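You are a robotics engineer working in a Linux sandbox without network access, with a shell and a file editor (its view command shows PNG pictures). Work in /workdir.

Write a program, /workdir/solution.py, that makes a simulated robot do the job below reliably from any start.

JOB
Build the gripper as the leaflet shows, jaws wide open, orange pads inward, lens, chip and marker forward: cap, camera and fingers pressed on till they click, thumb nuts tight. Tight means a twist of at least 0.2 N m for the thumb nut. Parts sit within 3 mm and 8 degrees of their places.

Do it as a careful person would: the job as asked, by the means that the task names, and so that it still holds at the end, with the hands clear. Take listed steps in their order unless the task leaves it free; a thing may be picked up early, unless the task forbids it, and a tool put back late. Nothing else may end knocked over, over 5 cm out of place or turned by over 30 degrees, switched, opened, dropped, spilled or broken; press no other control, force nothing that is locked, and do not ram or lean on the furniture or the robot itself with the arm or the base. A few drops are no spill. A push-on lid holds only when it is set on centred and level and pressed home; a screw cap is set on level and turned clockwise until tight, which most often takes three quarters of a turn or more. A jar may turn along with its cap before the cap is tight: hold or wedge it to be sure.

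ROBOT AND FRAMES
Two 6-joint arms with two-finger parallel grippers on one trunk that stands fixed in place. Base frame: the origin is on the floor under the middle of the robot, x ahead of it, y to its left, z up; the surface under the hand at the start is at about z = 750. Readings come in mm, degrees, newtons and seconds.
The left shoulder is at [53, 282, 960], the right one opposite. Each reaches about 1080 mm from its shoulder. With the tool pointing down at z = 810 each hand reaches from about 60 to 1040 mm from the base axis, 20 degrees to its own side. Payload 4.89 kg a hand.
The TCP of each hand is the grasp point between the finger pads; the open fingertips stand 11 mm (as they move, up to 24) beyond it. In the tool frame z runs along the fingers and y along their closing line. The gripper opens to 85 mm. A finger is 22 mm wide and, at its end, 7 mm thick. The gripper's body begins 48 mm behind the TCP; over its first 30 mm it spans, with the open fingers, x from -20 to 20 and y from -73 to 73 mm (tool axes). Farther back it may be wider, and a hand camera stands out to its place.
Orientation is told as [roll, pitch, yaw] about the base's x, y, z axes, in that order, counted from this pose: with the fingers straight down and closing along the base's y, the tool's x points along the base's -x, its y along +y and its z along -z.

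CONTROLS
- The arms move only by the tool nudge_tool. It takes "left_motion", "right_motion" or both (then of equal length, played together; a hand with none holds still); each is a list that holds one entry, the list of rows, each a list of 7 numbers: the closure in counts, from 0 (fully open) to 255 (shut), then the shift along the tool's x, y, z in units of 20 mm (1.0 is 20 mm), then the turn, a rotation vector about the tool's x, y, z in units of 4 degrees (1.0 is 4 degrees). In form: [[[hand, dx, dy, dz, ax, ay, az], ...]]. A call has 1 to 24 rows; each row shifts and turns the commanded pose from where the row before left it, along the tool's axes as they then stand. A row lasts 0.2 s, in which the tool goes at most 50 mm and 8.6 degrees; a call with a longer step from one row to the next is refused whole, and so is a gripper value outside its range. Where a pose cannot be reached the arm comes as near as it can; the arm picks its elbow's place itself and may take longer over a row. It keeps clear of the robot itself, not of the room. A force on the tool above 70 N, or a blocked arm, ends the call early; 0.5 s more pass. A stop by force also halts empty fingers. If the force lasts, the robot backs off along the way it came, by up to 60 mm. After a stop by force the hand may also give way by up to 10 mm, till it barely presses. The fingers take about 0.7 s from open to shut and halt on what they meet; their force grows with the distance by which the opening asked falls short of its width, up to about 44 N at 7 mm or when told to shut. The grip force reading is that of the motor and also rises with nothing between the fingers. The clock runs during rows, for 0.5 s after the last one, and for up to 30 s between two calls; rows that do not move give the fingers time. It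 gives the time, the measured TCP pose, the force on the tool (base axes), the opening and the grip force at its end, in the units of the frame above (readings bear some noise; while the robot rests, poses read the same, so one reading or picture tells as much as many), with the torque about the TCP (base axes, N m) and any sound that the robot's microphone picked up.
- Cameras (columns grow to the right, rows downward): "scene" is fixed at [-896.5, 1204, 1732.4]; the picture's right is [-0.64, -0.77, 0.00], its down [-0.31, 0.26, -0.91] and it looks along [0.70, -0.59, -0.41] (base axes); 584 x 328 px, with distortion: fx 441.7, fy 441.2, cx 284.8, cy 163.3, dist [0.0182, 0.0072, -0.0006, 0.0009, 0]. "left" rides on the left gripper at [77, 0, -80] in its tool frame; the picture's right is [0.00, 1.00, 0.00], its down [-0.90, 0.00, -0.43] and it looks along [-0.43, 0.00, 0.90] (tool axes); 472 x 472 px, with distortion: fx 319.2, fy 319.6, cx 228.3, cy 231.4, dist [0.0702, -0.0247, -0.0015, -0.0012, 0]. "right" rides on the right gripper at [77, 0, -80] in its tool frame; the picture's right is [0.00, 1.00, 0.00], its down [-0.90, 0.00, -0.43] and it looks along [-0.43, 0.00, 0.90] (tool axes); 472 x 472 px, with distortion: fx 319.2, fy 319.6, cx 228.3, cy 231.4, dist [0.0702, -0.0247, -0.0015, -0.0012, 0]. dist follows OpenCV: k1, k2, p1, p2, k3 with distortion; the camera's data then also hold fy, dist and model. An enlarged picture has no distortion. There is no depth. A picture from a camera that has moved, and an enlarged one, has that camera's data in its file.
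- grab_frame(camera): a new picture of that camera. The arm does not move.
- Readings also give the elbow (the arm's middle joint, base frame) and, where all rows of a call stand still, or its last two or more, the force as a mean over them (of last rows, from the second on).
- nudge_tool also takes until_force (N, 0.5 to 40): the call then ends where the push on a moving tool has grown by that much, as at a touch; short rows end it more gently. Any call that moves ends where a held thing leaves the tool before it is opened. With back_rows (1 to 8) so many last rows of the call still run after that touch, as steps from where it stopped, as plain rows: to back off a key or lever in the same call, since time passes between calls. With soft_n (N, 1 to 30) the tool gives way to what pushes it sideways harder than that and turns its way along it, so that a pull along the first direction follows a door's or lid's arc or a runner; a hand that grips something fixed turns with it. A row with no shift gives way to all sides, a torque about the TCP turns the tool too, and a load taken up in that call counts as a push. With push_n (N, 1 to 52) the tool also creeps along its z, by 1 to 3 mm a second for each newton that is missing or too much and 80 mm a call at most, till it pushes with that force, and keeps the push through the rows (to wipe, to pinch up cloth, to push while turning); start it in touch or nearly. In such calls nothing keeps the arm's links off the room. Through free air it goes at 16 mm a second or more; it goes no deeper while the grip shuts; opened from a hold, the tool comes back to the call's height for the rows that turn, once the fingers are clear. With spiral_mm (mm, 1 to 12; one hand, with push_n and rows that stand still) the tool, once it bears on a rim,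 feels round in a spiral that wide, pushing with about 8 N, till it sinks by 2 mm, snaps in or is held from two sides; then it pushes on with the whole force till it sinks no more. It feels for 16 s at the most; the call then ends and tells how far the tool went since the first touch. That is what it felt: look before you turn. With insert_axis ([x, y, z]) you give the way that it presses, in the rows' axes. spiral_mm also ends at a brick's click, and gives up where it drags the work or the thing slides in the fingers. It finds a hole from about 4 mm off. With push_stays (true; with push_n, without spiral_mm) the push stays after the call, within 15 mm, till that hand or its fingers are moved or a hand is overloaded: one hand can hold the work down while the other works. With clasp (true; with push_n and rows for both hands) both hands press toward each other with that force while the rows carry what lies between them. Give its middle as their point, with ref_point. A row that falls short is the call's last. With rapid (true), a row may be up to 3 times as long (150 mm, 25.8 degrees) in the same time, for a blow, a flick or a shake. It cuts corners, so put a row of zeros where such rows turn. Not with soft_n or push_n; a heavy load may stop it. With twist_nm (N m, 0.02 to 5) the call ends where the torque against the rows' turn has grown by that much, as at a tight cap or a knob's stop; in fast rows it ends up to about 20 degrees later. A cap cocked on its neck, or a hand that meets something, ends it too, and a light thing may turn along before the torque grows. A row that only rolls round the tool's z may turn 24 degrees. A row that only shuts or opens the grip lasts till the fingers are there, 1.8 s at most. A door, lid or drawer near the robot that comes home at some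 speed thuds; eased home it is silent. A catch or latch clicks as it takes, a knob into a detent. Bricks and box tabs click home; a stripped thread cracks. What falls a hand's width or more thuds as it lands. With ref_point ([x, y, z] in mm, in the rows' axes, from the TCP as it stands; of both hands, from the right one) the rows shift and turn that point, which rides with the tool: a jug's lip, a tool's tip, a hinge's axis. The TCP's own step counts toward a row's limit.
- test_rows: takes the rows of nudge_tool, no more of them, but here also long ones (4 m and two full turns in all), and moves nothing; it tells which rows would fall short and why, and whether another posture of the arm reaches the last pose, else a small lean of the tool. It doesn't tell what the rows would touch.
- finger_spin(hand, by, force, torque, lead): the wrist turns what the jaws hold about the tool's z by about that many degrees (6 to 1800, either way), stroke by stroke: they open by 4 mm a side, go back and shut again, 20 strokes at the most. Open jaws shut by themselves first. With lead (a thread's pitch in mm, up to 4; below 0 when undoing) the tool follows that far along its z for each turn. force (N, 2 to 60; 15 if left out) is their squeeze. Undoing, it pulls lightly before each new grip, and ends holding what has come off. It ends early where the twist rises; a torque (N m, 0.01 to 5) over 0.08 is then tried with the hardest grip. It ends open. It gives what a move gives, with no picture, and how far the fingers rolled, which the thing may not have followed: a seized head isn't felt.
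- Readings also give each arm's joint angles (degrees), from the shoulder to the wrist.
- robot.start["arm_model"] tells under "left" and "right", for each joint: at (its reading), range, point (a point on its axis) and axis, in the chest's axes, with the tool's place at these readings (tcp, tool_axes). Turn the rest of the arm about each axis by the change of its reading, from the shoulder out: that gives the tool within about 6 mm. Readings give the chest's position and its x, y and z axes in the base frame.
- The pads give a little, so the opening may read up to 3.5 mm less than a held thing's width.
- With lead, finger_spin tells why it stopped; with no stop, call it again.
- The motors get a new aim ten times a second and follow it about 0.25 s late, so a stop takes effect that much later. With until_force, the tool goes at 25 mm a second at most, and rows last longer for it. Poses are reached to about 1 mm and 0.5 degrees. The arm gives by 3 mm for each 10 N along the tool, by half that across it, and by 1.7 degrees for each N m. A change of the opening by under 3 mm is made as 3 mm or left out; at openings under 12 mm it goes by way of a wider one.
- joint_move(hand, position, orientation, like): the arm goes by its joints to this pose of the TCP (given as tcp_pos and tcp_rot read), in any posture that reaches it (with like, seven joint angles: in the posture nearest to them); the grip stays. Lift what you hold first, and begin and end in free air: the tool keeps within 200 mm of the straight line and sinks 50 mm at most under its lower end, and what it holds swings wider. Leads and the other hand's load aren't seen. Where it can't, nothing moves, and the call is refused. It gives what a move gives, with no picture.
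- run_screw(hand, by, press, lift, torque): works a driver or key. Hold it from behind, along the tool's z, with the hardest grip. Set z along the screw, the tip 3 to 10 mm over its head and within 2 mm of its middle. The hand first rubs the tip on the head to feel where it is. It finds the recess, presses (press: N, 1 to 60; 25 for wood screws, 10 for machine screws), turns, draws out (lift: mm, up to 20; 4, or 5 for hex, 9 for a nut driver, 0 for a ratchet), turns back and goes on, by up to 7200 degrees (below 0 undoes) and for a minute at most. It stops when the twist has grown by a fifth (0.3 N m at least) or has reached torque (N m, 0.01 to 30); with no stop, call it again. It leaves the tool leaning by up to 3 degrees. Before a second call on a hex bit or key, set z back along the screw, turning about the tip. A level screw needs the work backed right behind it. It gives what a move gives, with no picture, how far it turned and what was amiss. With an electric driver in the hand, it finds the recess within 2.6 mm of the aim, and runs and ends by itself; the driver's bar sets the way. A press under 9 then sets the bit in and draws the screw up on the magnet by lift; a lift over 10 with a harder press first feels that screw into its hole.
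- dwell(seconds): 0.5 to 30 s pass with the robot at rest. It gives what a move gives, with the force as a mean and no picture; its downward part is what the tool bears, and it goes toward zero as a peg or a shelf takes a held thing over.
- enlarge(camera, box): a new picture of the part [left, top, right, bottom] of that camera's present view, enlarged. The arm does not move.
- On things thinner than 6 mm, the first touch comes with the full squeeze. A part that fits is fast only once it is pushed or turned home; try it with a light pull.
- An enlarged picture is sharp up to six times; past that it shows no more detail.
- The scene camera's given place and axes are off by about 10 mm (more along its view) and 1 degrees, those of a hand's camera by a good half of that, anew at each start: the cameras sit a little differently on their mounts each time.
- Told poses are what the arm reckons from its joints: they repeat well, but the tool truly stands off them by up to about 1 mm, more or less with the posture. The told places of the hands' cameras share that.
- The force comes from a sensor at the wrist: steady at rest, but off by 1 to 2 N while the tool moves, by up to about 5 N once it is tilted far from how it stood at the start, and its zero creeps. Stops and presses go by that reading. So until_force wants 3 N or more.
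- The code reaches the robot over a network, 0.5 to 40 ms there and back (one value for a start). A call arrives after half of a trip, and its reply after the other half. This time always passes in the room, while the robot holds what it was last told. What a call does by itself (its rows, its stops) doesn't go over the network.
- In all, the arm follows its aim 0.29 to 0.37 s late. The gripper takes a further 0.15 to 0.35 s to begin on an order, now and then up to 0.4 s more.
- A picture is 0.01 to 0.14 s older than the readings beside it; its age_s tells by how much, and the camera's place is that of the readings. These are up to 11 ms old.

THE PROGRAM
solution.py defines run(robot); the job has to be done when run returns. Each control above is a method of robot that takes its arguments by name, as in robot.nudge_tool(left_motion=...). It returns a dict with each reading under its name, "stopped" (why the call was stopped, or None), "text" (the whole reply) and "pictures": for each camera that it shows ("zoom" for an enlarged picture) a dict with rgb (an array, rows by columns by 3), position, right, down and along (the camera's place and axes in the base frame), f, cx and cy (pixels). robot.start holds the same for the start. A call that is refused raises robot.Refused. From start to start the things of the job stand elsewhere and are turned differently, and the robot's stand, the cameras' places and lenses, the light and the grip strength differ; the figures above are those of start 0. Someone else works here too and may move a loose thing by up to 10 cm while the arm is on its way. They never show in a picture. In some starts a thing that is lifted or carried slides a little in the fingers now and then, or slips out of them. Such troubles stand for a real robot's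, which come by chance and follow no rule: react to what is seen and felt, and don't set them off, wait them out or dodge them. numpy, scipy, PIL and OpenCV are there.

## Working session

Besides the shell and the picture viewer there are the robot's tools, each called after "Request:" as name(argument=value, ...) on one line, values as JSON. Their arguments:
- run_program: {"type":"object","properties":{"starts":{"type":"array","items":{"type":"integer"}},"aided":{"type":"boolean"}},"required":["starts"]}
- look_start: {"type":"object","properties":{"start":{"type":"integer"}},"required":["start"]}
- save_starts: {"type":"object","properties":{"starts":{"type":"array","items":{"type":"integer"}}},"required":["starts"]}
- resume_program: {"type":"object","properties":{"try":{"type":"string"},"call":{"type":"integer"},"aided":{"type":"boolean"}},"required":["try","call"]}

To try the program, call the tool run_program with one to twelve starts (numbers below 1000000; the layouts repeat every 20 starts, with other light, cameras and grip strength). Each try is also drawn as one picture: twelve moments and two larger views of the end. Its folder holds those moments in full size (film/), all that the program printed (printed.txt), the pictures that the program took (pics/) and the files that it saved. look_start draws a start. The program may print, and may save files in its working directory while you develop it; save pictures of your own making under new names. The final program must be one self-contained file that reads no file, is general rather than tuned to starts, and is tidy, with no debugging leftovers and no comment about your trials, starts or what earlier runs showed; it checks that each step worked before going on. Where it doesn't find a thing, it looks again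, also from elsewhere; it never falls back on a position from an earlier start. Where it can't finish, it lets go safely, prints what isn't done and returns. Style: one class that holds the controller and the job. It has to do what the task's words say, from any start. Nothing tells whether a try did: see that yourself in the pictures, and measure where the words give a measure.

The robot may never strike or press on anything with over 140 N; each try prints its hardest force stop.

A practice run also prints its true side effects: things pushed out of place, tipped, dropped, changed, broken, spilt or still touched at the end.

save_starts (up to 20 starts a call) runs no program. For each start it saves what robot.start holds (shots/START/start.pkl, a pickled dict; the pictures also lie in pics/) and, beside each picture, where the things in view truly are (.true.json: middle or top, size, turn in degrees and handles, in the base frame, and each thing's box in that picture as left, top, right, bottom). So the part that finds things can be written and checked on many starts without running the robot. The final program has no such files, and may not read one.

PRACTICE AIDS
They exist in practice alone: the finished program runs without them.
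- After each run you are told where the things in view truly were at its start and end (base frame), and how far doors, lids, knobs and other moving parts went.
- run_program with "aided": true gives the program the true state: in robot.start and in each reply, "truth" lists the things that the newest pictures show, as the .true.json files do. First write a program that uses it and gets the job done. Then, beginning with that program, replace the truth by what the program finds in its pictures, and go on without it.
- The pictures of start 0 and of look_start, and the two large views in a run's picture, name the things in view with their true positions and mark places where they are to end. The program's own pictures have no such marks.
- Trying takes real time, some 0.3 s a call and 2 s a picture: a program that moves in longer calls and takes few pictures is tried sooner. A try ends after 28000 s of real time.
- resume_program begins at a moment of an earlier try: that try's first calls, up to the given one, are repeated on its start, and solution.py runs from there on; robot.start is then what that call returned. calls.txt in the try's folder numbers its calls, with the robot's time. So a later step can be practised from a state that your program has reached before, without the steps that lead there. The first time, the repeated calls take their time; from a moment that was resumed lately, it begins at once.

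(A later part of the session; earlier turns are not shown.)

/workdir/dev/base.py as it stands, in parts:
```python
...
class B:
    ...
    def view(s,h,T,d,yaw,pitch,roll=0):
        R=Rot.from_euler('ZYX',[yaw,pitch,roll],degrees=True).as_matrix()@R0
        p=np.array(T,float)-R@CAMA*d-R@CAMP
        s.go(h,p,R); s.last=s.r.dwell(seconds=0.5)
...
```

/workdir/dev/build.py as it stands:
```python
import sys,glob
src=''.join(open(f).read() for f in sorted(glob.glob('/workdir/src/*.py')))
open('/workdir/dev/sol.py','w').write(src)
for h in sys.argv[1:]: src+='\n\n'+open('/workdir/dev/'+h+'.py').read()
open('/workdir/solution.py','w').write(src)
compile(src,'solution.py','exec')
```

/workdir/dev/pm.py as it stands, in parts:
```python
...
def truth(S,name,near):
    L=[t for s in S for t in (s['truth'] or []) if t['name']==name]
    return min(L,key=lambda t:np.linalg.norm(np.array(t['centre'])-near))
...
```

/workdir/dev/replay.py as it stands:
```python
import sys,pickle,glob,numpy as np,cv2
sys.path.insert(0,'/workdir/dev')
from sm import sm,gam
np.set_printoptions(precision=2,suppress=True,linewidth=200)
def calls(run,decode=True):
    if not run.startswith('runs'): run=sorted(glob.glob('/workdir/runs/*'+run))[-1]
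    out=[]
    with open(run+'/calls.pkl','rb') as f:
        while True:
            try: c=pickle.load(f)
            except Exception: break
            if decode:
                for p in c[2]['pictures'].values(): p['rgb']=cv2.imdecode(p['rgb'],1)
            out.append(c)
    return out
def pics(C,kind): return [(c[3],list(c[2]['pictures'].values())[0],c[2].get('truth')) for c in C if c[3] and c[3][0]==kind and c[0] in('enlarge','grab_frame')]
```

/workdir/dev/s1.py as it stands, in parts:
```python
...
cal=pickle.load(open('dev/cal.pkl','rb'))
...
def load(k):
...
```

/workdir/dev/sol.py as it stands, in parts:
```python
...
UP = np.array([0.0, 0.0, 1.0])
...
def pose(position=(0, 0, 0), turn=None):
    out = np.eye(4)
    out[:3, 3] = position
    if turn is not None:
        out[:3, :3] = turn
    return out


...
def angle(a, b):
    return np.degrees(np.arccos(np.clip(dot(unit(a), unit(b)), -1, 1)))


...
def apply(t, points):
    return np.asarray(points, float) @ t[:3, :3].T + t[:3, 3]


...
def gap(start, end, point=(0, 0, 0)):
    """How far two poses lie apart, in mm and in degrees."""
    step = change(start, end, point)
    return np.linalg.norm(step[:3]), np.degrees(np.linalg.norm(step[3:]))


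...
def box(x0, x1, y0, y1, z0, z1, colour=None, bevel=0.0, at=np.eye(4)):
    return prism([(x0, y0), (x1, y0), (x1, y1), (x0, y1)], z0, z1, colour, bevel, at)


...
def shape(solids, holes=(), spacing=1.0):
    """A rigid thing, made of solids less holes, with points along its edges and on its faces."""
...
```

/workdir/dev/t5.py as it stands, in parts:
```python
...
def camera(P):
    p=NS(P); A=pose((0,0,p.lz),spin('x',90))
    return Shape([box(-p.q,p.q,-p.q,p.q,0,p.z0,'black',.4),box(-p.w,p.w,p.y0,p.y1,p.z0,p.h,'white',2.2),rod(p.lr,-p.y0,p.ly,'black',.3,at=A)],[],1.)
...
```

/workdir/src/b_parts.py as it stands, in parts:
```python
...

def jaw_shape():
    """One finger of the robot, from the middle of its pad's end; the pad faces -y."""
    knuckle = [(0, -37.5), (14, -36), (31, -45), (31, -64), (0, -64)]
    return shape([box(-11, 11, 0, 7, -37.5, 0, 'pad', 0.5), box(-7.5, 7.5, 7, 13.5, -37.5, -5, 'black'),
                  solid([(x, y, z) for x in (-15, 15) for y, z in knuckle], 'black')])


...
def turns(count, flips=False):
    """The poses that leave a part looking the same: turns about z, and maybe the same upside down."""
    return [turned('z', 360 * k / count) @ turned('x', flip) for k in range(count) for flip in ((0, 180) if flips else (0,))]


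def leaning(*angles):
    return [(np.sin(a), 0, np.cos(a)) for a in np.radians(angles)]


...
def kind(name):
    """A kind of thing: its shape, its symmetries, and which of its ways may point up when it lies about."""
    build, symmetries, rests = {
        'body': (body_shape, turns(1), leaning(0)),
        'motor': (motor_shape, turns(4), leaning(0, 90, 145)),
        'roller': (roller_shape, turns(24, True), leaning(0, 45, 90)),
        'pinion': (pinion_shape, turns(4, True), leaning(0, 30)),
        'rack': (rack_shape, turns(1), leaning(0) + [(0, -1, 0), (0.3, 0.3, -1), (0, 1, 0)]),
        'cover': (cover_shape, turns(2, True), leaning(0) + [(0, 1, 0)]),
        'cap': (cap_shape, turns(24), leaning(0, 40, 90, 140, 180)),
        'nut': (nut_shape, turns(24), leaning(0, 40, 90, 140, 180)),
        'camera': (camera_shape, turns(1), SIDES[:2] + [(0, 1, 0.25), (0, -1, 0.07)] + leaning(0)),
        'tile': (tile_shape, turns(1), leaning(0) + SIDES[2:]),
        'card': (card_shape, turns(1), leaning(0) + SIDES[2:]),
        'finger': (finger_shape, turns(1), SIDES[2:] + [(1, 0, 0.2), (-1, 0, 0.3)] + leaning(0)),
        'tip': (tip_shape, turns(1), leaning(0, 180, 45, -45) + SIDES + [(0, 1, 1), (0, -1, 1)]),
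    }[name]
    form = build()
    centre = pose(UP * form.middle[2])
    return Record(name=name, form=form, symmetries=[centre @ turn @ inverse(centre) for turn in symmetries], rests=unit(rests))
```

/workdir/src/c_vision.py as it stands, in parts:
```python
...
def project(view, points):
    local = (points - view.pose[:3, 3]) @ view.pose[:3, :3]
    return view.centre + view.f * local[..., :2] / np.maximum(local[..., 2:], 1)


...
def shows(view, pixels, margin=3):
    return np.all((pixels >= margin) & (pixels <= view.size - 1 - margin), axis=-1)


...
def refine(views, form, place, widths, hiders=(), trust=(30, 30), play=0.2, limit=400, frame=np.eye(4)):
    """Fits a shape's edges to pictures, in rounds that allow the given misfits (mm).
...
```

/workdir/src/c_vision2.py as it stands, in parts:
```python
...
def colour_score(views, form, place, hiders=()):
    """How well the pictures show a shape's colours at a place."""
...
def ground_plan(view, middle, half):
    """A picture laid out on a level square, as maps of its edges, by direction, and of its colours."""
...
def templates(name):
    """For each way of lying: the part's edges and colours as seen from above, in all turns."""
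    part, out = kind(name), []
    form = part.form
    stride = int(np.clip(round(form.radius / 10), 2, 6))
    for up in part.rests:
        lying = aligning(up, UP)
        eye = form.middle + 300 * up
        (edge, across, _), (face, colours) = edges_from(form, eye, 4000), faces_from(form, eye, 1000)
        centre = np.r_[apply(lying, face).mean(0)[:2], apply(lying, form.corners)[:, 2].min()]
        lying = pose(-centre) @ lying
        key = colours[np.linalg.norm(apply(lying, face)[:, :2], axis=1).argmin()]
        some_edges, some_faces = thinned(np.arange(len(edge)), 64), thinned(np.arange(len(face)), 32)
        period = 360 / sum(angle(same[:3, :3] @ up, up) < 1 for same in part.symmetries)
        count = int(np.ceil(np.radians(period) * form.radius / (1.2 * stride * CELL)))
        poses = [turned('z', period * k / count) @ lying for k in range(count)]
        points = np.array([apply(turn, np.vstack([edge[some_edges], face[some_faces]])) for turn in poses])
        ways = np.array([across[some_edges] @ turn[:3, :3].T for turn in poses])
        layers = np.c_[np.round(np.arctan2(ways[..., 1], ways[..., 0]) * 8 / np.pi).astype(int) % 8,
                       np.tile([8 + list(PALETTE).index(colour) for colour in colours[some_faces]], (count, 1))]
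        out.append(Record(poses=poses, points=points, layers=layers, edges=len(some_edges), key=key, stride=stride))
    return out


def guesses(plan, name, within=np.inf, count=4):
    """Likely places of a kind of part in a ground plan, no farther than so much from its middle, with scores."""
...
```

```bash
cd /workdir && ls runs shots shots/0 start0/pics pics && cat dev/mos.py dev/sm.py dev/mont.py && cat shots/0/pics/*scene.true.json | head -c 3000
```

```text
pics:
a.png

runs:
002_start1
003_start0
004_start0
005_start0
006_start1
007_start1
007_start2
007_start3
007_start4
008_start1
009_start1
009_start2
009_start4
009_start7
010_start100
011_start101
011_start102
011_start103
011_start104
011_start105
011_start106
011_start107
011_start108
011_start109
011_start110
012_start111
012_start112
012_start113
012_start114
012_start115
012_start116
012_start117
012_start118
012_start119

shots:
0
1
10
11
12
13
14
15
16
17
18
19
2
3
4
5
6
7
8
9

shots/0:
pics
start.pkl

start0/pics:
000_left.json
000_left.png
000_right.json
000_right.png
000_scene.json
000_scene.png
from replay import *
from sol import *
ims=[]
for k in range(100,120):
    C=calls(f'start{k}'); V=[(t,picture(p,MOUNT)) for t,p,_ in pics(C,'wide')]
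    X,Y=np.meshgrid(np.arange(1000,300,-2.5),np.arange(650,-650,-2.5),indexing='ij'); P=np.stack([X,Y,np.full_like(X,755)],-1)
    best=np.full(X.shape,1e9); im=np.zeros(X.shape+(3,),np.uint8)
    for t,v in V:
        d=np.hypot(X-t[1],Y-t[2]); m=d<best; im[m]=sample(v.rgb,project(v,P))[m]; best=np.minimum(best,d)
    ims.append(im)
M=np.vstack([np.hstack(ims[i:i+4]) for i in range(0,20,4)]); cv2.imwrite('pics/a.png',M[...,::-1])
import sys,pickle,numpy as np
from PIL import Image, ImageDraw
def sm(ims,out,cols=3,size=472,labels=None):
    rows=(len(ims)+cols-1)//cols
    M=Image.new('RGB',(cols*size,rows*size))
    for i,a in enumerate(ims):
        im=Image.fromarray(np.clip(a,0,255).astype(np.uint8)); s=size/max(im.size); im=im.resize((int(im.size[0]*s),int(im.size[1]*s)),Image.LANCZOS)
        if labels: ImageDraw.Draw(im).text((3,3),str(labels[i]),fill=(255,255,0))
        M.paste(im,((i%cols)*size,(i//cols)*size))
    M.save(out)
def gam(a,g=0.6): return 255*(a/255.)**g
import sys
from PIL import Image, ImageDraw
def mont(files,out,cols=3,rot=0,size=472,label=True):
    ims=[]
    for f in files:
        im=Image.open(f).convert('RGB')
        if rot: im=im.rotate(rot)
        s=size/max(im.size); im=im.resize((int(im.size[0]*s),int(im.size[1]*s)),Image.LANCZOS)
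        if label: ImageDraw.Draw(im).text((3,3),f.split('/')[-1],fill=(255,255,0))
        ims.append(im)
    rows=(len(ims)+cols-1)//cols
    M=Image.new('RGB',(cols*size,rows*size))
    for i,im in enumerate(ims): M.paste(im,((i%cols)*size,(i//cols)*size))
    M.save(out)
if __name__=='__main__':
    mont(sys.argv[5:],sys.argv[1],int(sys.argv[2]),int(sys.argv[3]),int(sys.argv[4]))
{"time_s": 0.0, "things": [{"name": "gripper body", "centre": [601.0, -92.0, 789.0], "size": [170.0, 142.0, 78.0], "yaw": -150.0, "tilt": 0, "foot_top_z": [750.0, 828.0], "box": [268, 161, 295, 184]}, {"name": "gear motor", "centre": [534.0, 244.0, 780.0], "size": [42.0, 42.0, 45.0], "yaw": 178.0, "tilt": 0, "foot_top_z": [758.0, 803.0], "box": [233, 194, 245, 206]}, {"name": "pinion gear", "centre": [527.0, 175.0, 764.0], "size": [35.0, 35.0, 12.0], "yaw": -8.0, "tilt": 0, "foot_top_z": [758.0, 770.0], "box": [250, 194, 257, 200]}, {"name": "gear rack", "centre": [619.0, 338.0, 771.0], "size": [89.0, 37.0, 32.0], "yaw": -121.0, "tilt": 8, "foot_top_z": [748.0, 794.0], "box": [202, 196, 223, 204]}, {"name": "guide roller", "centre": [688.0, 312.0, 764.0], "size": [16.0, 15.0, 12.0], "yaw": 37.0, "tilt": 0, "foot_top_z": [758.0, 770.0]}, {"name": "cover strip", "centre": [520.0, -342.0, 762.0], "size": [120.0, 28.0, 10.0], "yaw": 129.0, "tilt": 8, "foot_top_z": [750.0, 773.0], "box": [330, 160, 337, 174]}, {"name": "rubber fingertip", "centre": [694.0, -539.0, 761.0], "size": [20.0, 23.0, 32.0], "yaw": -173.0, "tilt": 90, "foot_top_z": [750.0, 773.0], "box": [332, 145, 338, 151]}, {"name": "gear rack", "centre": [655.0, 97.0, 774.0], "size": [89.0, 37.0, 32.0], "yaw": -2.0, "tilt": 0, "foot_top_z": [758.0, 790.0], "box": [242, 175, 254, 188]}, {"name": "guide roller", "centre": [699.0, 236.0,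 764.0], "size": [16.0, 15.0, 12.0], "yaw": -94.0, "tilt": 0, "foot_top_z": [758.0, 770.0]}, {"name": "cover strip", "centre": [640.0, -357.0, 763.0], "size": [120.0, 28.0, 10.0], "yaw": -90.0, "tilt": 0, "foot_top_z": [758.0, 768.0], "box": [318, 154, 329, 162]}, {"name": "rubber fingertip", "centre": [708.0, -424.0, 774.0], "size": [20.0, 23.0, 32.0], "yaw": 92.0, "tilt": 0, "foot_top_z": [758.0, 790.0], "box": [317, 147, 322, 153]}, {"name": "marker tile", "centre": [680.0, -460.0, 785.0], "size": [40.0, 4.0, 54.0], "yaw": -90.0, "tilt": 0, "foot_top_z": [758.0, 812.0], "box": [325, 143, 331, 153]}, {"name": "driver card", "centre": [738.0, -460.0, 785.0], "size": [40.0, 7.0, 54.0], "yaw": -90.0, "tilt": 0, "foot_top_z": [758.0, 812.0], "box": [318, 140, 323, 148]}, {"name": "shaft cap", "centre": [783.0, 303.0, 757.0], "size": [21.0, 21.0, 14.0], "yaw": 153.0, "tilt": 0, "foot_top_z": [750.0, 764.0]}, {"name": "thumb nut", "centre": [583.0, 148.0, 765.0], "size": [27.0, 27.0, 15.0], "yaw": -106.0, "tilt": 0, "foot_top_z": [758.0, 773.0], "box": [248, 188, 254, 193]}, {"name": "gripper finger", "centre": [735.0, -280.0, 769.0], "size": [28.0, 22.0, 72.0], "yaw": 41.0, "tilt": 90, "foot_top_z": [758.0, 780.0]}]}
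```

View /workdir/start0/pics/000_scene.png

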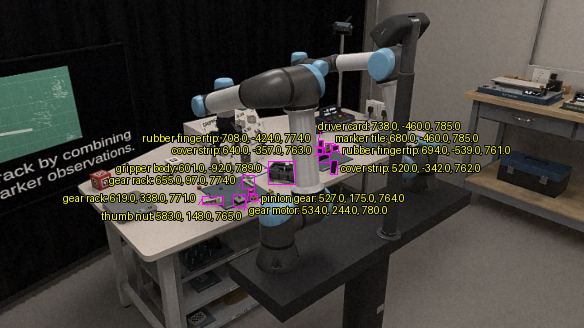

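```bash
cd /workdir && ls runs/005_start0/pics/ && python3 dev/mont.py pics/leaf.png 3 180 472 runs/005_start0/pics/*zoom.png && python3 dev/mos.py
```

```text
000_left.json
000_left.png
000_right.json
000_right.png
000_scene.json
000_scene.png
003_right.json
003_right.png
004_zoom.json
004_zoom.png
005_zoom.json
005_zoom.png
006_zoom.json
006_zoom.png
007_zoom.json
007_zoom.png
008_zoom.json
008_zoom.png
009_zoom.json
009_zoom.png
010_zoom.json
010_zoom.png
011_zoom.json
011_zoom.png
012_zoom.json
012_zoom.png
013_zoom.json
013_zoom.png
015_right.json
015_right.png
016_zoom.json
016_zoom.png
```

View /workdir/pics/leaf.png

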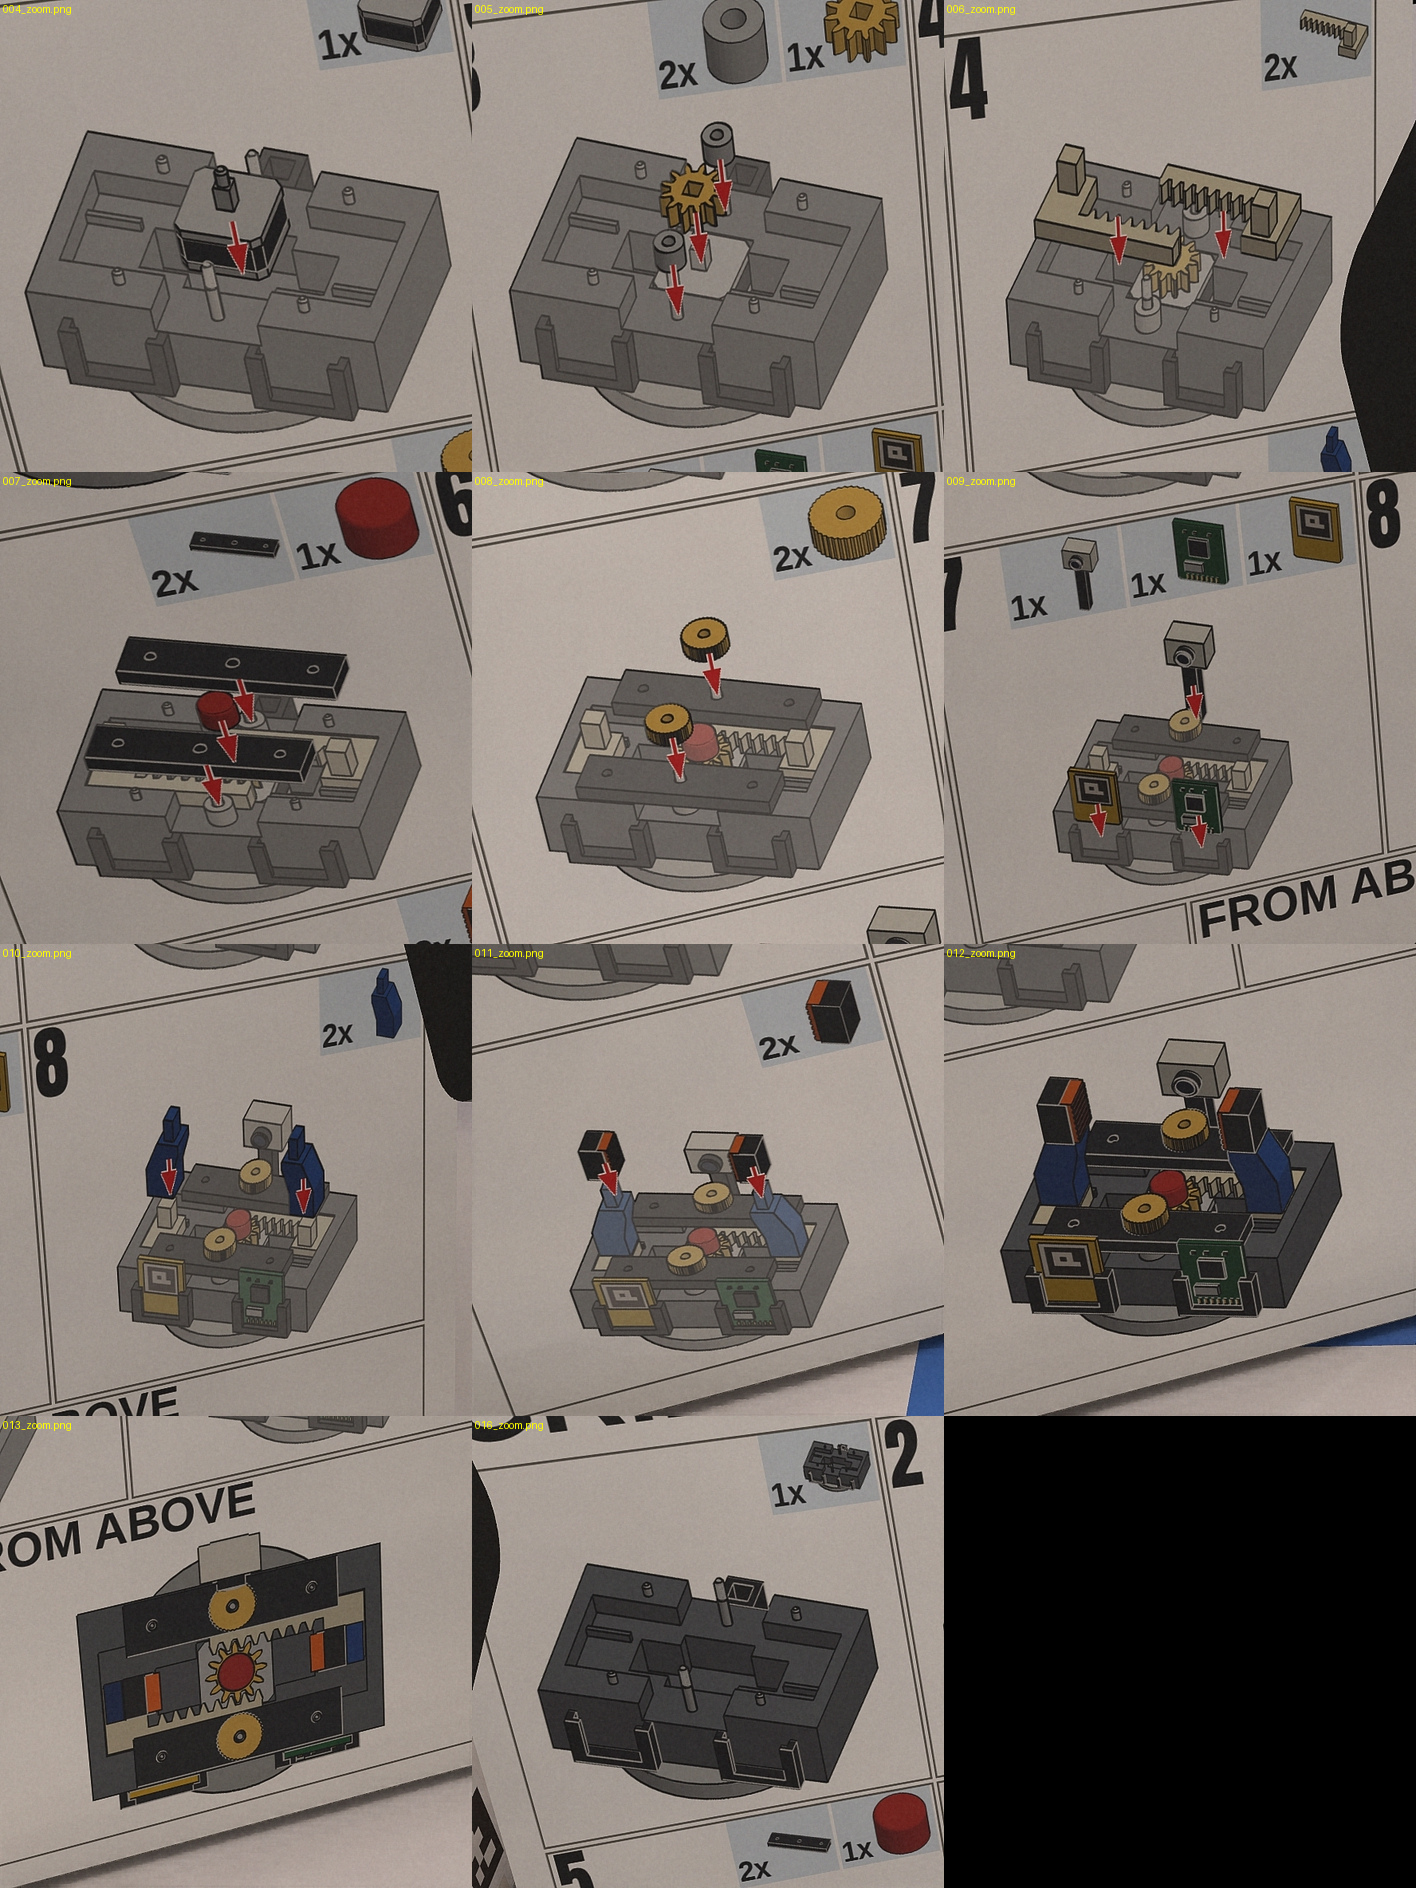

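View /workdir/pics/a.png

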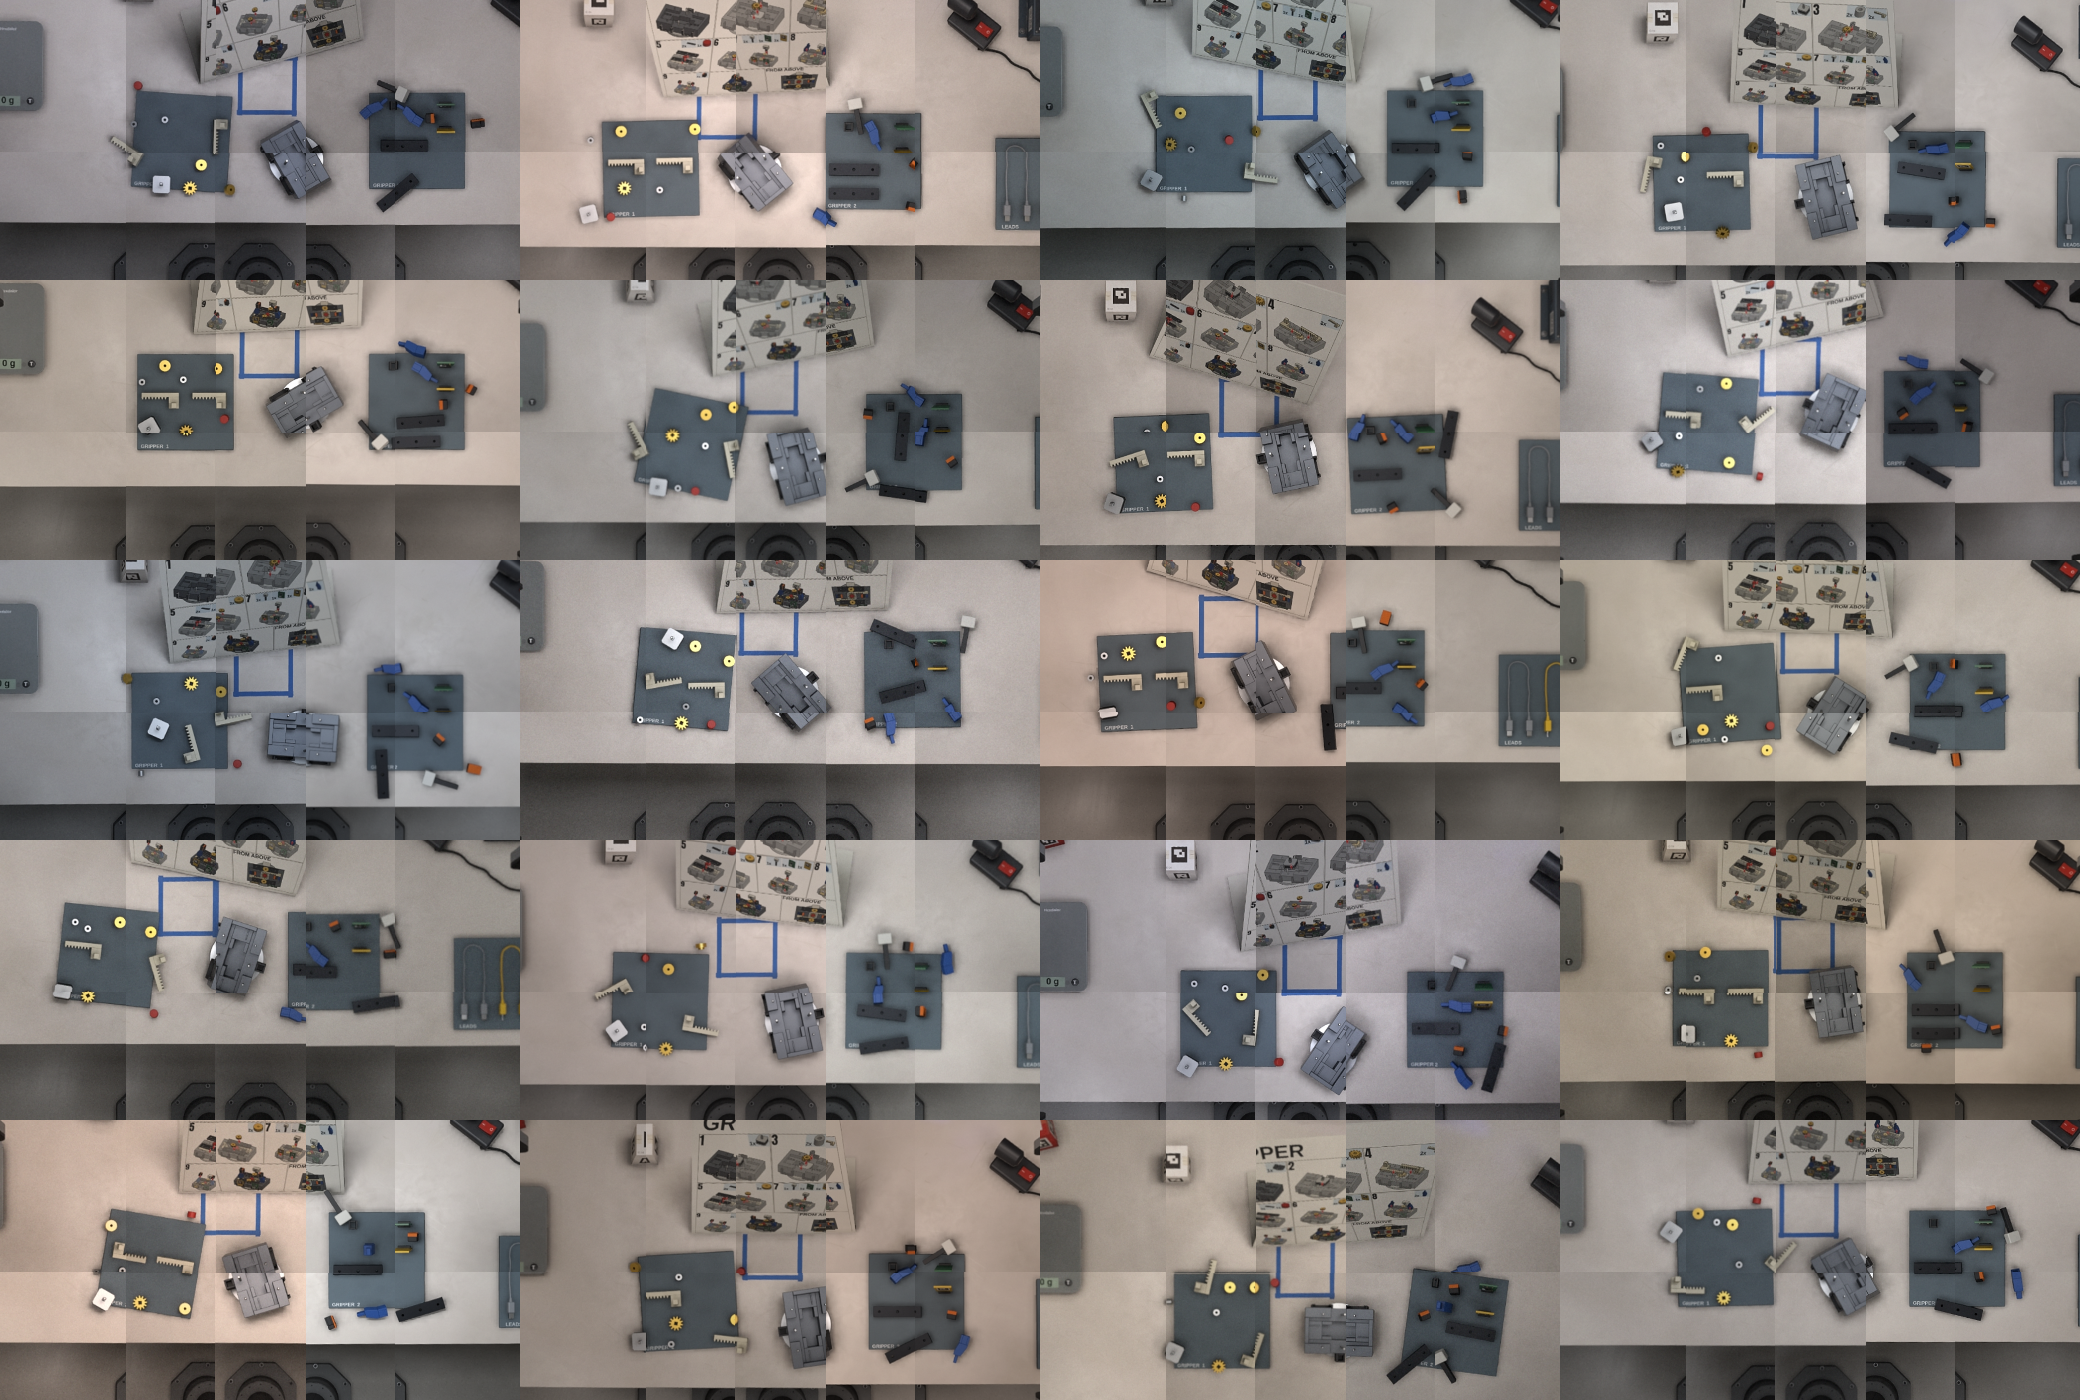

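```bash
cd /workdir && python3 dev/build.py && cat > dev/tt.py <<'E'
from tools import *
NAMES={'gear motor':'motor','pinion gear':'pinion','gear rack':'rack','guide roller':'roller','cover strip':'cover','rubber fingertip':'tip','marker tile':'tile','driver card':'card','shaft cap':'cap','thumb nut':'nut','gripper body':'body','gripper finger':'finger','wrist camera':'camera'}
out={}
for k in range(100,120):
    C=calls(f'start{k}',False); T={}
    for c in C:
        for o in c[2].get('truth') or []:
            key=(o['name'],tuple(o['centre']))
            if not any(kk[0]==key[0] and np.linalg.norm(np.array(kk[1])-key[1])<4 for kk in T): T[key]=o
    out[k]=[dict(o,kind=NAMES.get(o['name'],o['name'])) for o in T.values()]
pickle.dump(out,open('dev/truth.pkl','wb'))
import collections
by=collections.defaultdict(list)
for k,L in out.items():
    for o in L: by[o['kind']].append((o['tilt'],k))
for n,v in by.items(): print(n,len(v),' '.join('%d(%d)'%(t,k-100) for t,k in sorted(v) if t>0) )
print({k:len(v) for k,v in out.items()})
print([o for o in out[100] if o['kind'] in ('camera','finger')])
E
python3 dev/tt.py
```

```text
body 20 
motor 20 12(7) 12(19) 13(2) 16(11) 18(6) 20(17)
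pinion 20 27(3) 28(7)
rack 40 7(2) 8(0) 8(8) 8(19) 11(5) 12(2) 14(3) 16(12)
roller 40 38(16) 90(2) 90(8) 90(18)
cover 40 7(8) 8(0) 8(2) 8(7) 11(6) 13(19) 14(16) 16(5) 27(10)
tip 40 90(0) 90(2) 90(8) 90(10) 90(11) 90(12) 90(16)
tile 20 
card 20 
cap 20 38(3) 43(14) 85(16) 88(7) 88(15) 88(19)
nut 22 45(15) 46(8) 47(17) 90(13)
finger 21 83(14) 87(1) 87(13) 87(18) 90(0) 90(2) 90(5) 90(6) 90(7) 90(8) 90(9) 90(9) 90(10) 90(11) 90(12) 90(15) 90(17) 95(4) 97(16) 101(3) 109(19)
camera 1 81(9)
{100: 16, 101: 16, 102: 16, 103: 16, 104: 16, 105: 16, 106: 16, 107: 16, 108: 16, 109: 18, 110: 16, 111: 17, 112: 16, 113: 17, 114: 16, 115: 16, 116: 16, 117: 16, 118: 16, 119: 16}
[{'name': 'gripper finger', 'centre': [735.0, -280.0, 769.0], 'size': [28.0, 22.0, 72.0], 'yaw': 41.0, 'tilt': 90, 'foot_top_z': [758.0, 780.0], 'kind': 'finger'}]
```

```bash
cd /workdir
cat > dev/v1.py <<'E'
from s1 import *
C,V,T=load(int(sys.argv[1]))
sm([gam(v.rgb,.7) for v in V['cell']],'pics/a.png',4,472,[v.xy for v in V['cell']])
E
python3 dev/v1.py 100
```

```text
(no output)
```

View /workdir/pics/a.png

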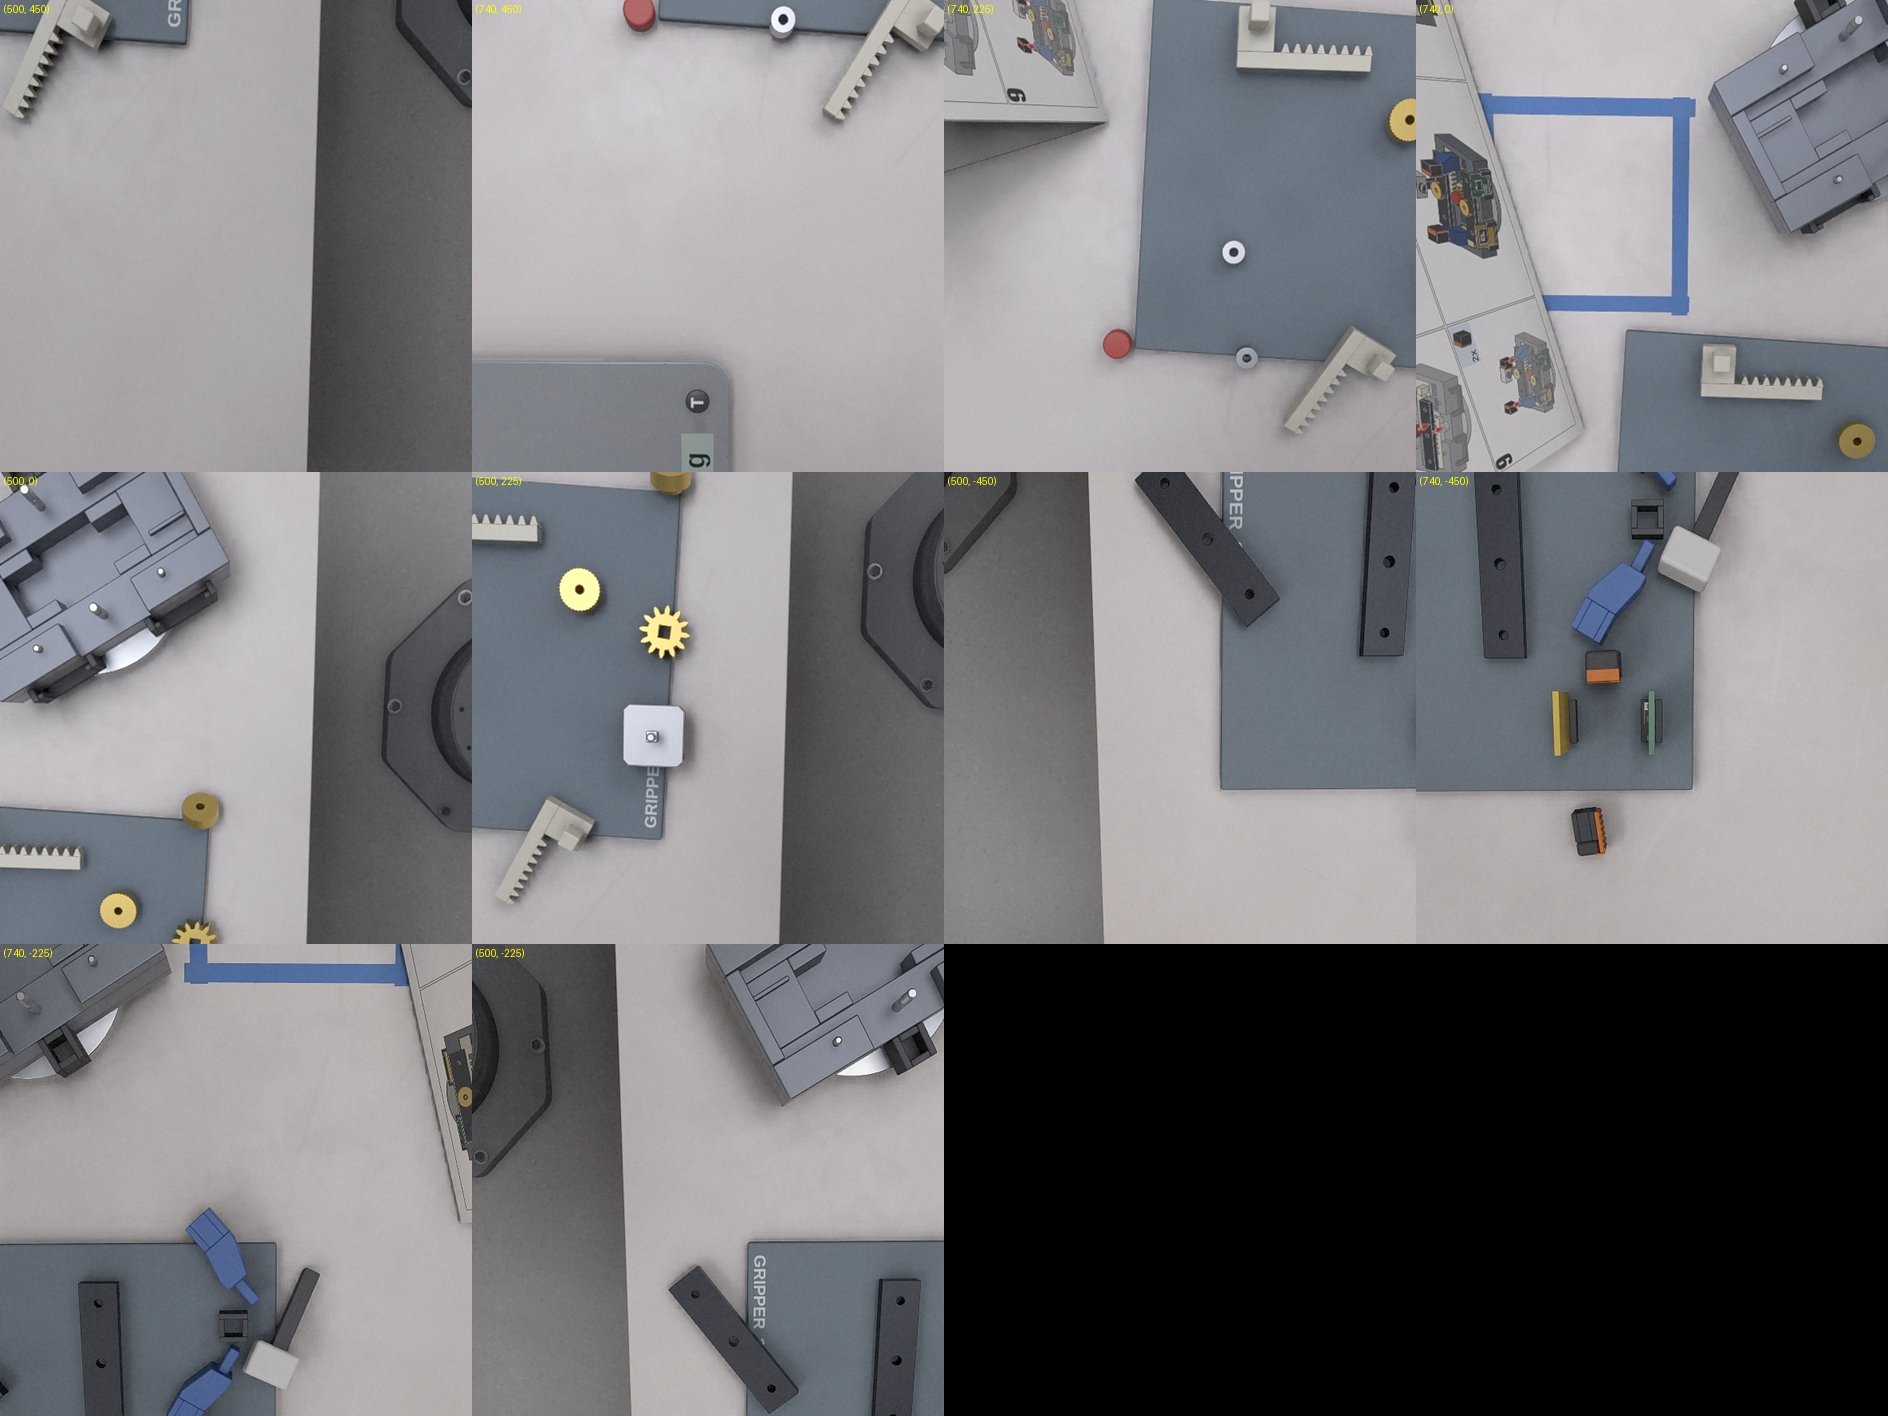

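```bash
cd /workdir && python3 - <<'E'
import re
p='src/b_parts.py'; s=open(p).read()
s=s.replace('''def jaw_shape():''','''def stand_shape():
    return shape([box(-10.6, 10.6, -10.6, 10.6, 0, 22, 'black', 0.4)], [box(-6.5, 6.5, -6.5, 6.5, 0, 22)])


def jaw_shape():''')
s=s.replace('''        'tip': (tip_shape''','''        'stand': (stand_shape, turns(4), leaning(0)),
        'tip': (tip_shape''')
open(p,'w').write(s)
p='src/c_vision2.py'; s=open(p).read()
s=s.replace('''        key = colours[np.linalg.norm(apply(lying, face)[:, :2], axis=1).argmin()]
''','''        key = 'orange' if 'orange' in colours else colours[np.linalg.norm(apply(lying, face)[:, :2], axis=1).argmin()]
''')
s+='''
def appraised(views, name, place, widths, hiders=(), **options):
    """A part fitted to pictures, with a merit that counts its edges and its colours."""
    form = kind(name).form
    fit = refine(views, form, place, widths, hiders, **options)
    fit.name, fit.form, fit.merit = name, form, fit.score * np.sqrt(colour_score(views, form, fit.place, hiders))
    return fit


def middle_of(thing):
    return apply(thing.place, thing.form.middle)


def overlap(a, b):
    """The share of the smaller thing that lies on the other, seen from above."""
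    if np.linalg.norm((middle_of(a) - middle_of(b))[:2]) > a.form.radius + b.form.radius:
        return 0.0
    hulls = [cv2.convexHull(np.float32(apply(thing.place, thing.form.corners)[:, :2])) for thing in (a, b)]
    return cv2.intersectConvexConvex(*hulls)[0] / min(map(cv2.contourArea, hulls))


def find(name, plans, views, within=np.inf, tries=6, hiders=()):
    """The best fits of a kind of part to the views, from guesses in the ground plans."""
    form, fits, tried = kind(name).form, [], []
    for score, place in sorted((guess for plan in plans for guess in guesses(plan, name, within)), key=lambda g: -g[0]):
        if len(tried) < tries and all(mismatch(name, place, other)[0] > 5 or mismatch(name, place, other)[1] > 20 for other in tried):
            tried.append(place)
            near = sorted((view for view in views if shows(view, project(view, apply(place, form.middle)))),
                          key=lambda view: np.linalg.norm(view.pose[:3, 3] - place[:3, 3]) / view.f)
            fits.append(appraised(near[:3], name, place, (2.5, 1.5, 1, 0.6, 0.4), hiders, trust=(6, 15), play=0.4, limit=250))
    return sorted(fits, key=lambda fit: -fit.merit)


def nearest(name, place, wanted):
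    """Of the poses in which a part looks the same, the one that is nearest to a wanted one."""
    return max((place @ same for same in kind(name).symmetries), key=lambda other: np.sum(other[:3, :3] * wanted[:3, :3]))


def mismatch(name, place, wanted):
    return gap(nearest(name, place, wanted), wanted, kind(name).form.middle)


'''
open(p,'w').write(s)
E
python3 dev/build.py && cat > dev/s2.py <<'E'
from s1 import *
TR=pickle.load(open('dev/truth.pkl','rb'))
COUNT=dict(motor=1,roller=2,pinion=1,rack=2,cover=2,cap=1,nut=2,camera=1,tile=1,card=1,finger=2,tip=2,stand=1)
def survey(k):
    C,V,T=load(k); t0=time.time(); plans=[ground_plan(v,(*v.xy,765),175) for v in V['cell']]; F=[]; tm={}
    for n,c in COUNT.items():
        t1=time.time(); F+=find(n,plans,V['cell']+V['wide'],tries=4+4*c); tm[n]=time.time()-t1
    return V,F,tm
if __name__=='__main__':
  for k in map(int,sys.argv[1:]):
    V,F,tm=survey(k); got=[Record(name='body',form=kind('body').form,place=cal[k,'left'][1],merit=1)]; rej={}
    for f in sorted(F,key=lambda f:-f.merit):
        if all(overlap(f,g)<.4 for g in got):
            if sum(g.name==f.name for g in got)<COUNT[f.name]: got.append(f)
            else: rej.setdefault(f.name,f.merit)
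    s=''
    for n in COUNT:
        G=[g for g in got if g.name==n]; s+=' %s'%n[:4]
        for g in G:
            tr=[o for o in TR[k] if o['kind']==n]; d=[np.linalg.norm(middle_of(g)-o['centre']) for o in tr]; e=''
            if d and (min(d)<15 or len(tr)==COUNT[n]):
                o=tr[np.argmin(d)]; t=angle(g.place[:3,2],UP); 
                if n in('roller','pinion','cover'): t=min(t,180-t)
                if min(d)>4 or abs(t-o['tilt'])>12: e='[d%.0f t%.0f/%d]'%(min(d),t,o['tilt'])
            s+=' %.0f%s'%(100*g.merit,e)
        if len(G)<COUNT[n]: s+=' MISS'
        if n in rej and rej[n]>.6*min(g.merit for g in G): s+='(%.0f)'%(100*rej[n])
    print(k,'%.0fs'%sum(tm.values()),s,flush=True)
    pickle.dump([(g.name,g.place,g.merit) for g in got],open(f'/tmp/got{k}.pkl','wb'))
  print({n:round(t,1) for n,t in tm.items()})
E
export OMP_NUM_THREADS=1 OPENBLAS_NUM_THREADS=1; (python3 dev/s2.py $(seq 100 109) > /tmp/a.txt & python3 dev/s2.py $(seq 110 119) > /tmp/b.txt; wait); cat /tmp/a.txt /tmp/b.txt
```

```text
100 9s  moto 55 roll 70 57[d8 t12/0] pini 61 rack 63 60 cove 81 76 cap 80 nut 55 50 came 66 tile 42 card 39(28) fing 59 57 tip 53 50 stan 62
101 7s  moto 46 roll 67 67[d870 t77/0](59) pini 40 rack 56 54 cove 60[d6 t3/0] 58 cap 74 nut 53 51[d2 t14/0] came 48(39) tile 58 card 41[d6 t2/0](30) fing 71 66 tip 62 61(42) stan 49(32)
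102 9s  moto 56 roll 63[d1 t15/0] 42[d5 t81/90](40) pini 60 rack 66 64 cove 76 61 cap 84 nut 79 68 came 64(42) tile 50 card 39(24) fing 67 61 tip 65 50(36) stan 54
103 8s  moto 54[d16 t164/0] roll 61[d120 t84/0] 57(52) pini 47 rack 57 52 cove 70 65(42) cap 64(40) nut 58 MISS came 66 tile 45 card 62 fing 77 72 tip 64 63 stan 60
104 8s  moto 53 roll 72 71 pini 58[d2 t13/0] rack 68 65 cove 81 67 cap 88 nut 80 68 came 49 tile 56 card 47[d5 t1/0] fing 64 61 tip 60 50 stan 58
105 8s  moto 52 roll 60 47(37) pini 47 rack 49 39 cove 76 59[d11 t86/16](44) cap 72 nut 77[d7 t12/0] 67 came 71 tile 59 card 52 fing 69 64 tip 69 68 stan 55
106 8s  moto 42[d14 t155/18] roll 71[d933 t76/0] 66(66) pini 63[d2 t13/0] rack 61 59 cove 64 59(39) cap 81 nut 68 64 came 44(44) tile 49 card 56 fing 60 59 tip 56 56 stan 47(29)
107 15s  moto 48 roll 59 46[d4 t16/0] pini 38 rack 42 38[d5 t5/0] cove 72 71 cap 57 nut 57[d5 t2/0] 41 came 58 tile 70 card 46 fing 67 64 tip 63 57 stan 44
108 15s  moto 52[d4 t6/0] roll 66 52[d4 t83/90](39) pini 64 rack 65 58[d5 t6/0] cove 64 53[d6 t6/0] cap 75 nut 73 60 came 56(37) tile 37 card 52 fing 68 62 tip 53 50(44) stan 56
109 17s  moto 52 roll 64 57 pini 51 rack 67 58[d5 t7/0] cove 61[d19 t5/0] 40[d13 t9/0](25) cap 80 nut 53 MISS came 53[d13 t80/81] tile 39[d15 t3/0] card 24[d16 t4/0] fing 40[d11 t88/90] 38[d12 t93/90] tip 49[d12 t4/0] 43[d19 t3/0] stan 46(30)
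{'motor': 1.4, 'roller': 4.6, 'pinion': 0.5, 'rack': 1.5, 'cover': 0.8, 'cap': 0.5, 'nut': 0.7, 'camera': 2.4, 'tile': 1.1, 'card': 0.9, 'finger': 0.8, 'tip': 0.9, 'stand': 1.0}
110 7s  moto 51 roll 71[d1031 t81/0] 70[d1081 t76/0](69) pini 60 rack 70 63 cove 63[d6 t8/27] 55 cap 89 nut 67 51 came 47(36) tile 68 card 41 fing 65 64 tip 64[d15 t86/90] 60 stan 52
111 8s  moto 38[d2 t4/16] roll 61 58(57) pini 33[d4 t17/0] rack 61 59 cove 77 72 cap 85 nut 70 61[d4 t8/0] came 74 tile 44 card 41 fing 67 65 tip 69 62 stan 53
112 9s  moto 50 roll 70 69(65) pini 52[d3 t15/0] rack 68 51 cove 28[d18 t81/0] 27[d9 t6/0](23) cap 75 nut 75 61 came 52 tile 52[d9 t4/0] card 30[d4 t5/0] fing 65 48 tip 44[d4 t4/0] 31[d14 t90/90] stan 55
113 8s  moto 54 roll 59 55[d636 t87/0](54) pini 60 rack 56 53 cove 68 60 cap 79 nut 73 MISS came 37(35) tile 44 card 46 fing 57 44[d6 t92/87] tip 58 55 stan 45
114 7s  moto 47 roll 66[d2 t14/0] 62[d558 t85/0](52) pini 64 rack 63 59 cove 69[d411 t72/0] 61(53) cap 64 nut 64 59 came 59(39) tile 41[d7 t2/0] card 53[d5 t0/0] fing 72 58 tip 56 53(36) stan 50
115 8s  moto 55 roll 57[d141 t86/0] 49[d3 t13/0](48) pini 61 rack 54 54 cove 60 58[d3 t14/0] cap 68 nut 76 60 came 61(37) tile 57 card 48 fing 59 53 tip 56 42(38) stan 54
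116 9s  moto 51 roll 54[d569 t89/0] 50[d556 t88/0](47) pini 43 rack 60 57 cove 71 70 cap 69 nut 43 MISS came 40(37) tile 44(34) card 48 fing 57 44 tip 52 52[d5 t1/0](38) stan 50(30)
117 12s  moto 47[d18 t159/20] roll 65 64[d19 t84/0](50) pini 61 rack 54 48[d5 t5/0] cove 69 67[d6 t2/0] cap 79 nut 67 57 came 64(40) tile 42[d5 t2/0] card 58 fing 68 65 tip 53 51 stan 54
118 14s  moto 50 roll 65[d143 t78/0] 59(47) pini 47 rack 54 50 cove 69 67 cap 65 nut 50 48 came 72(46) tile 61 card 57 fing 74 66 tip 60 56(34) stan 46(35)
119 16s  moto 44 roll 57 57[d139 t85/0](54) pini 52 rack 56 39[d22 t100/0] cove 80 65 cap 59 nut 69 61 came 41(28) tile 51 card 42[d7 t3/0] fing 66 53 tip 67 62 stan 56(35)
{'motor': 1.8, 'roller': 4.7, 'pinion': 0.5, 'rack': 0.9, 'cover': 0.6, 'cap': 0.5, 'nut': 0.8, 'camera': 2.4, 'tile': 0.9, 'card': 0.5, 'finger': 0.7, 'tip': 0.8, 'stand': 0.8}
```

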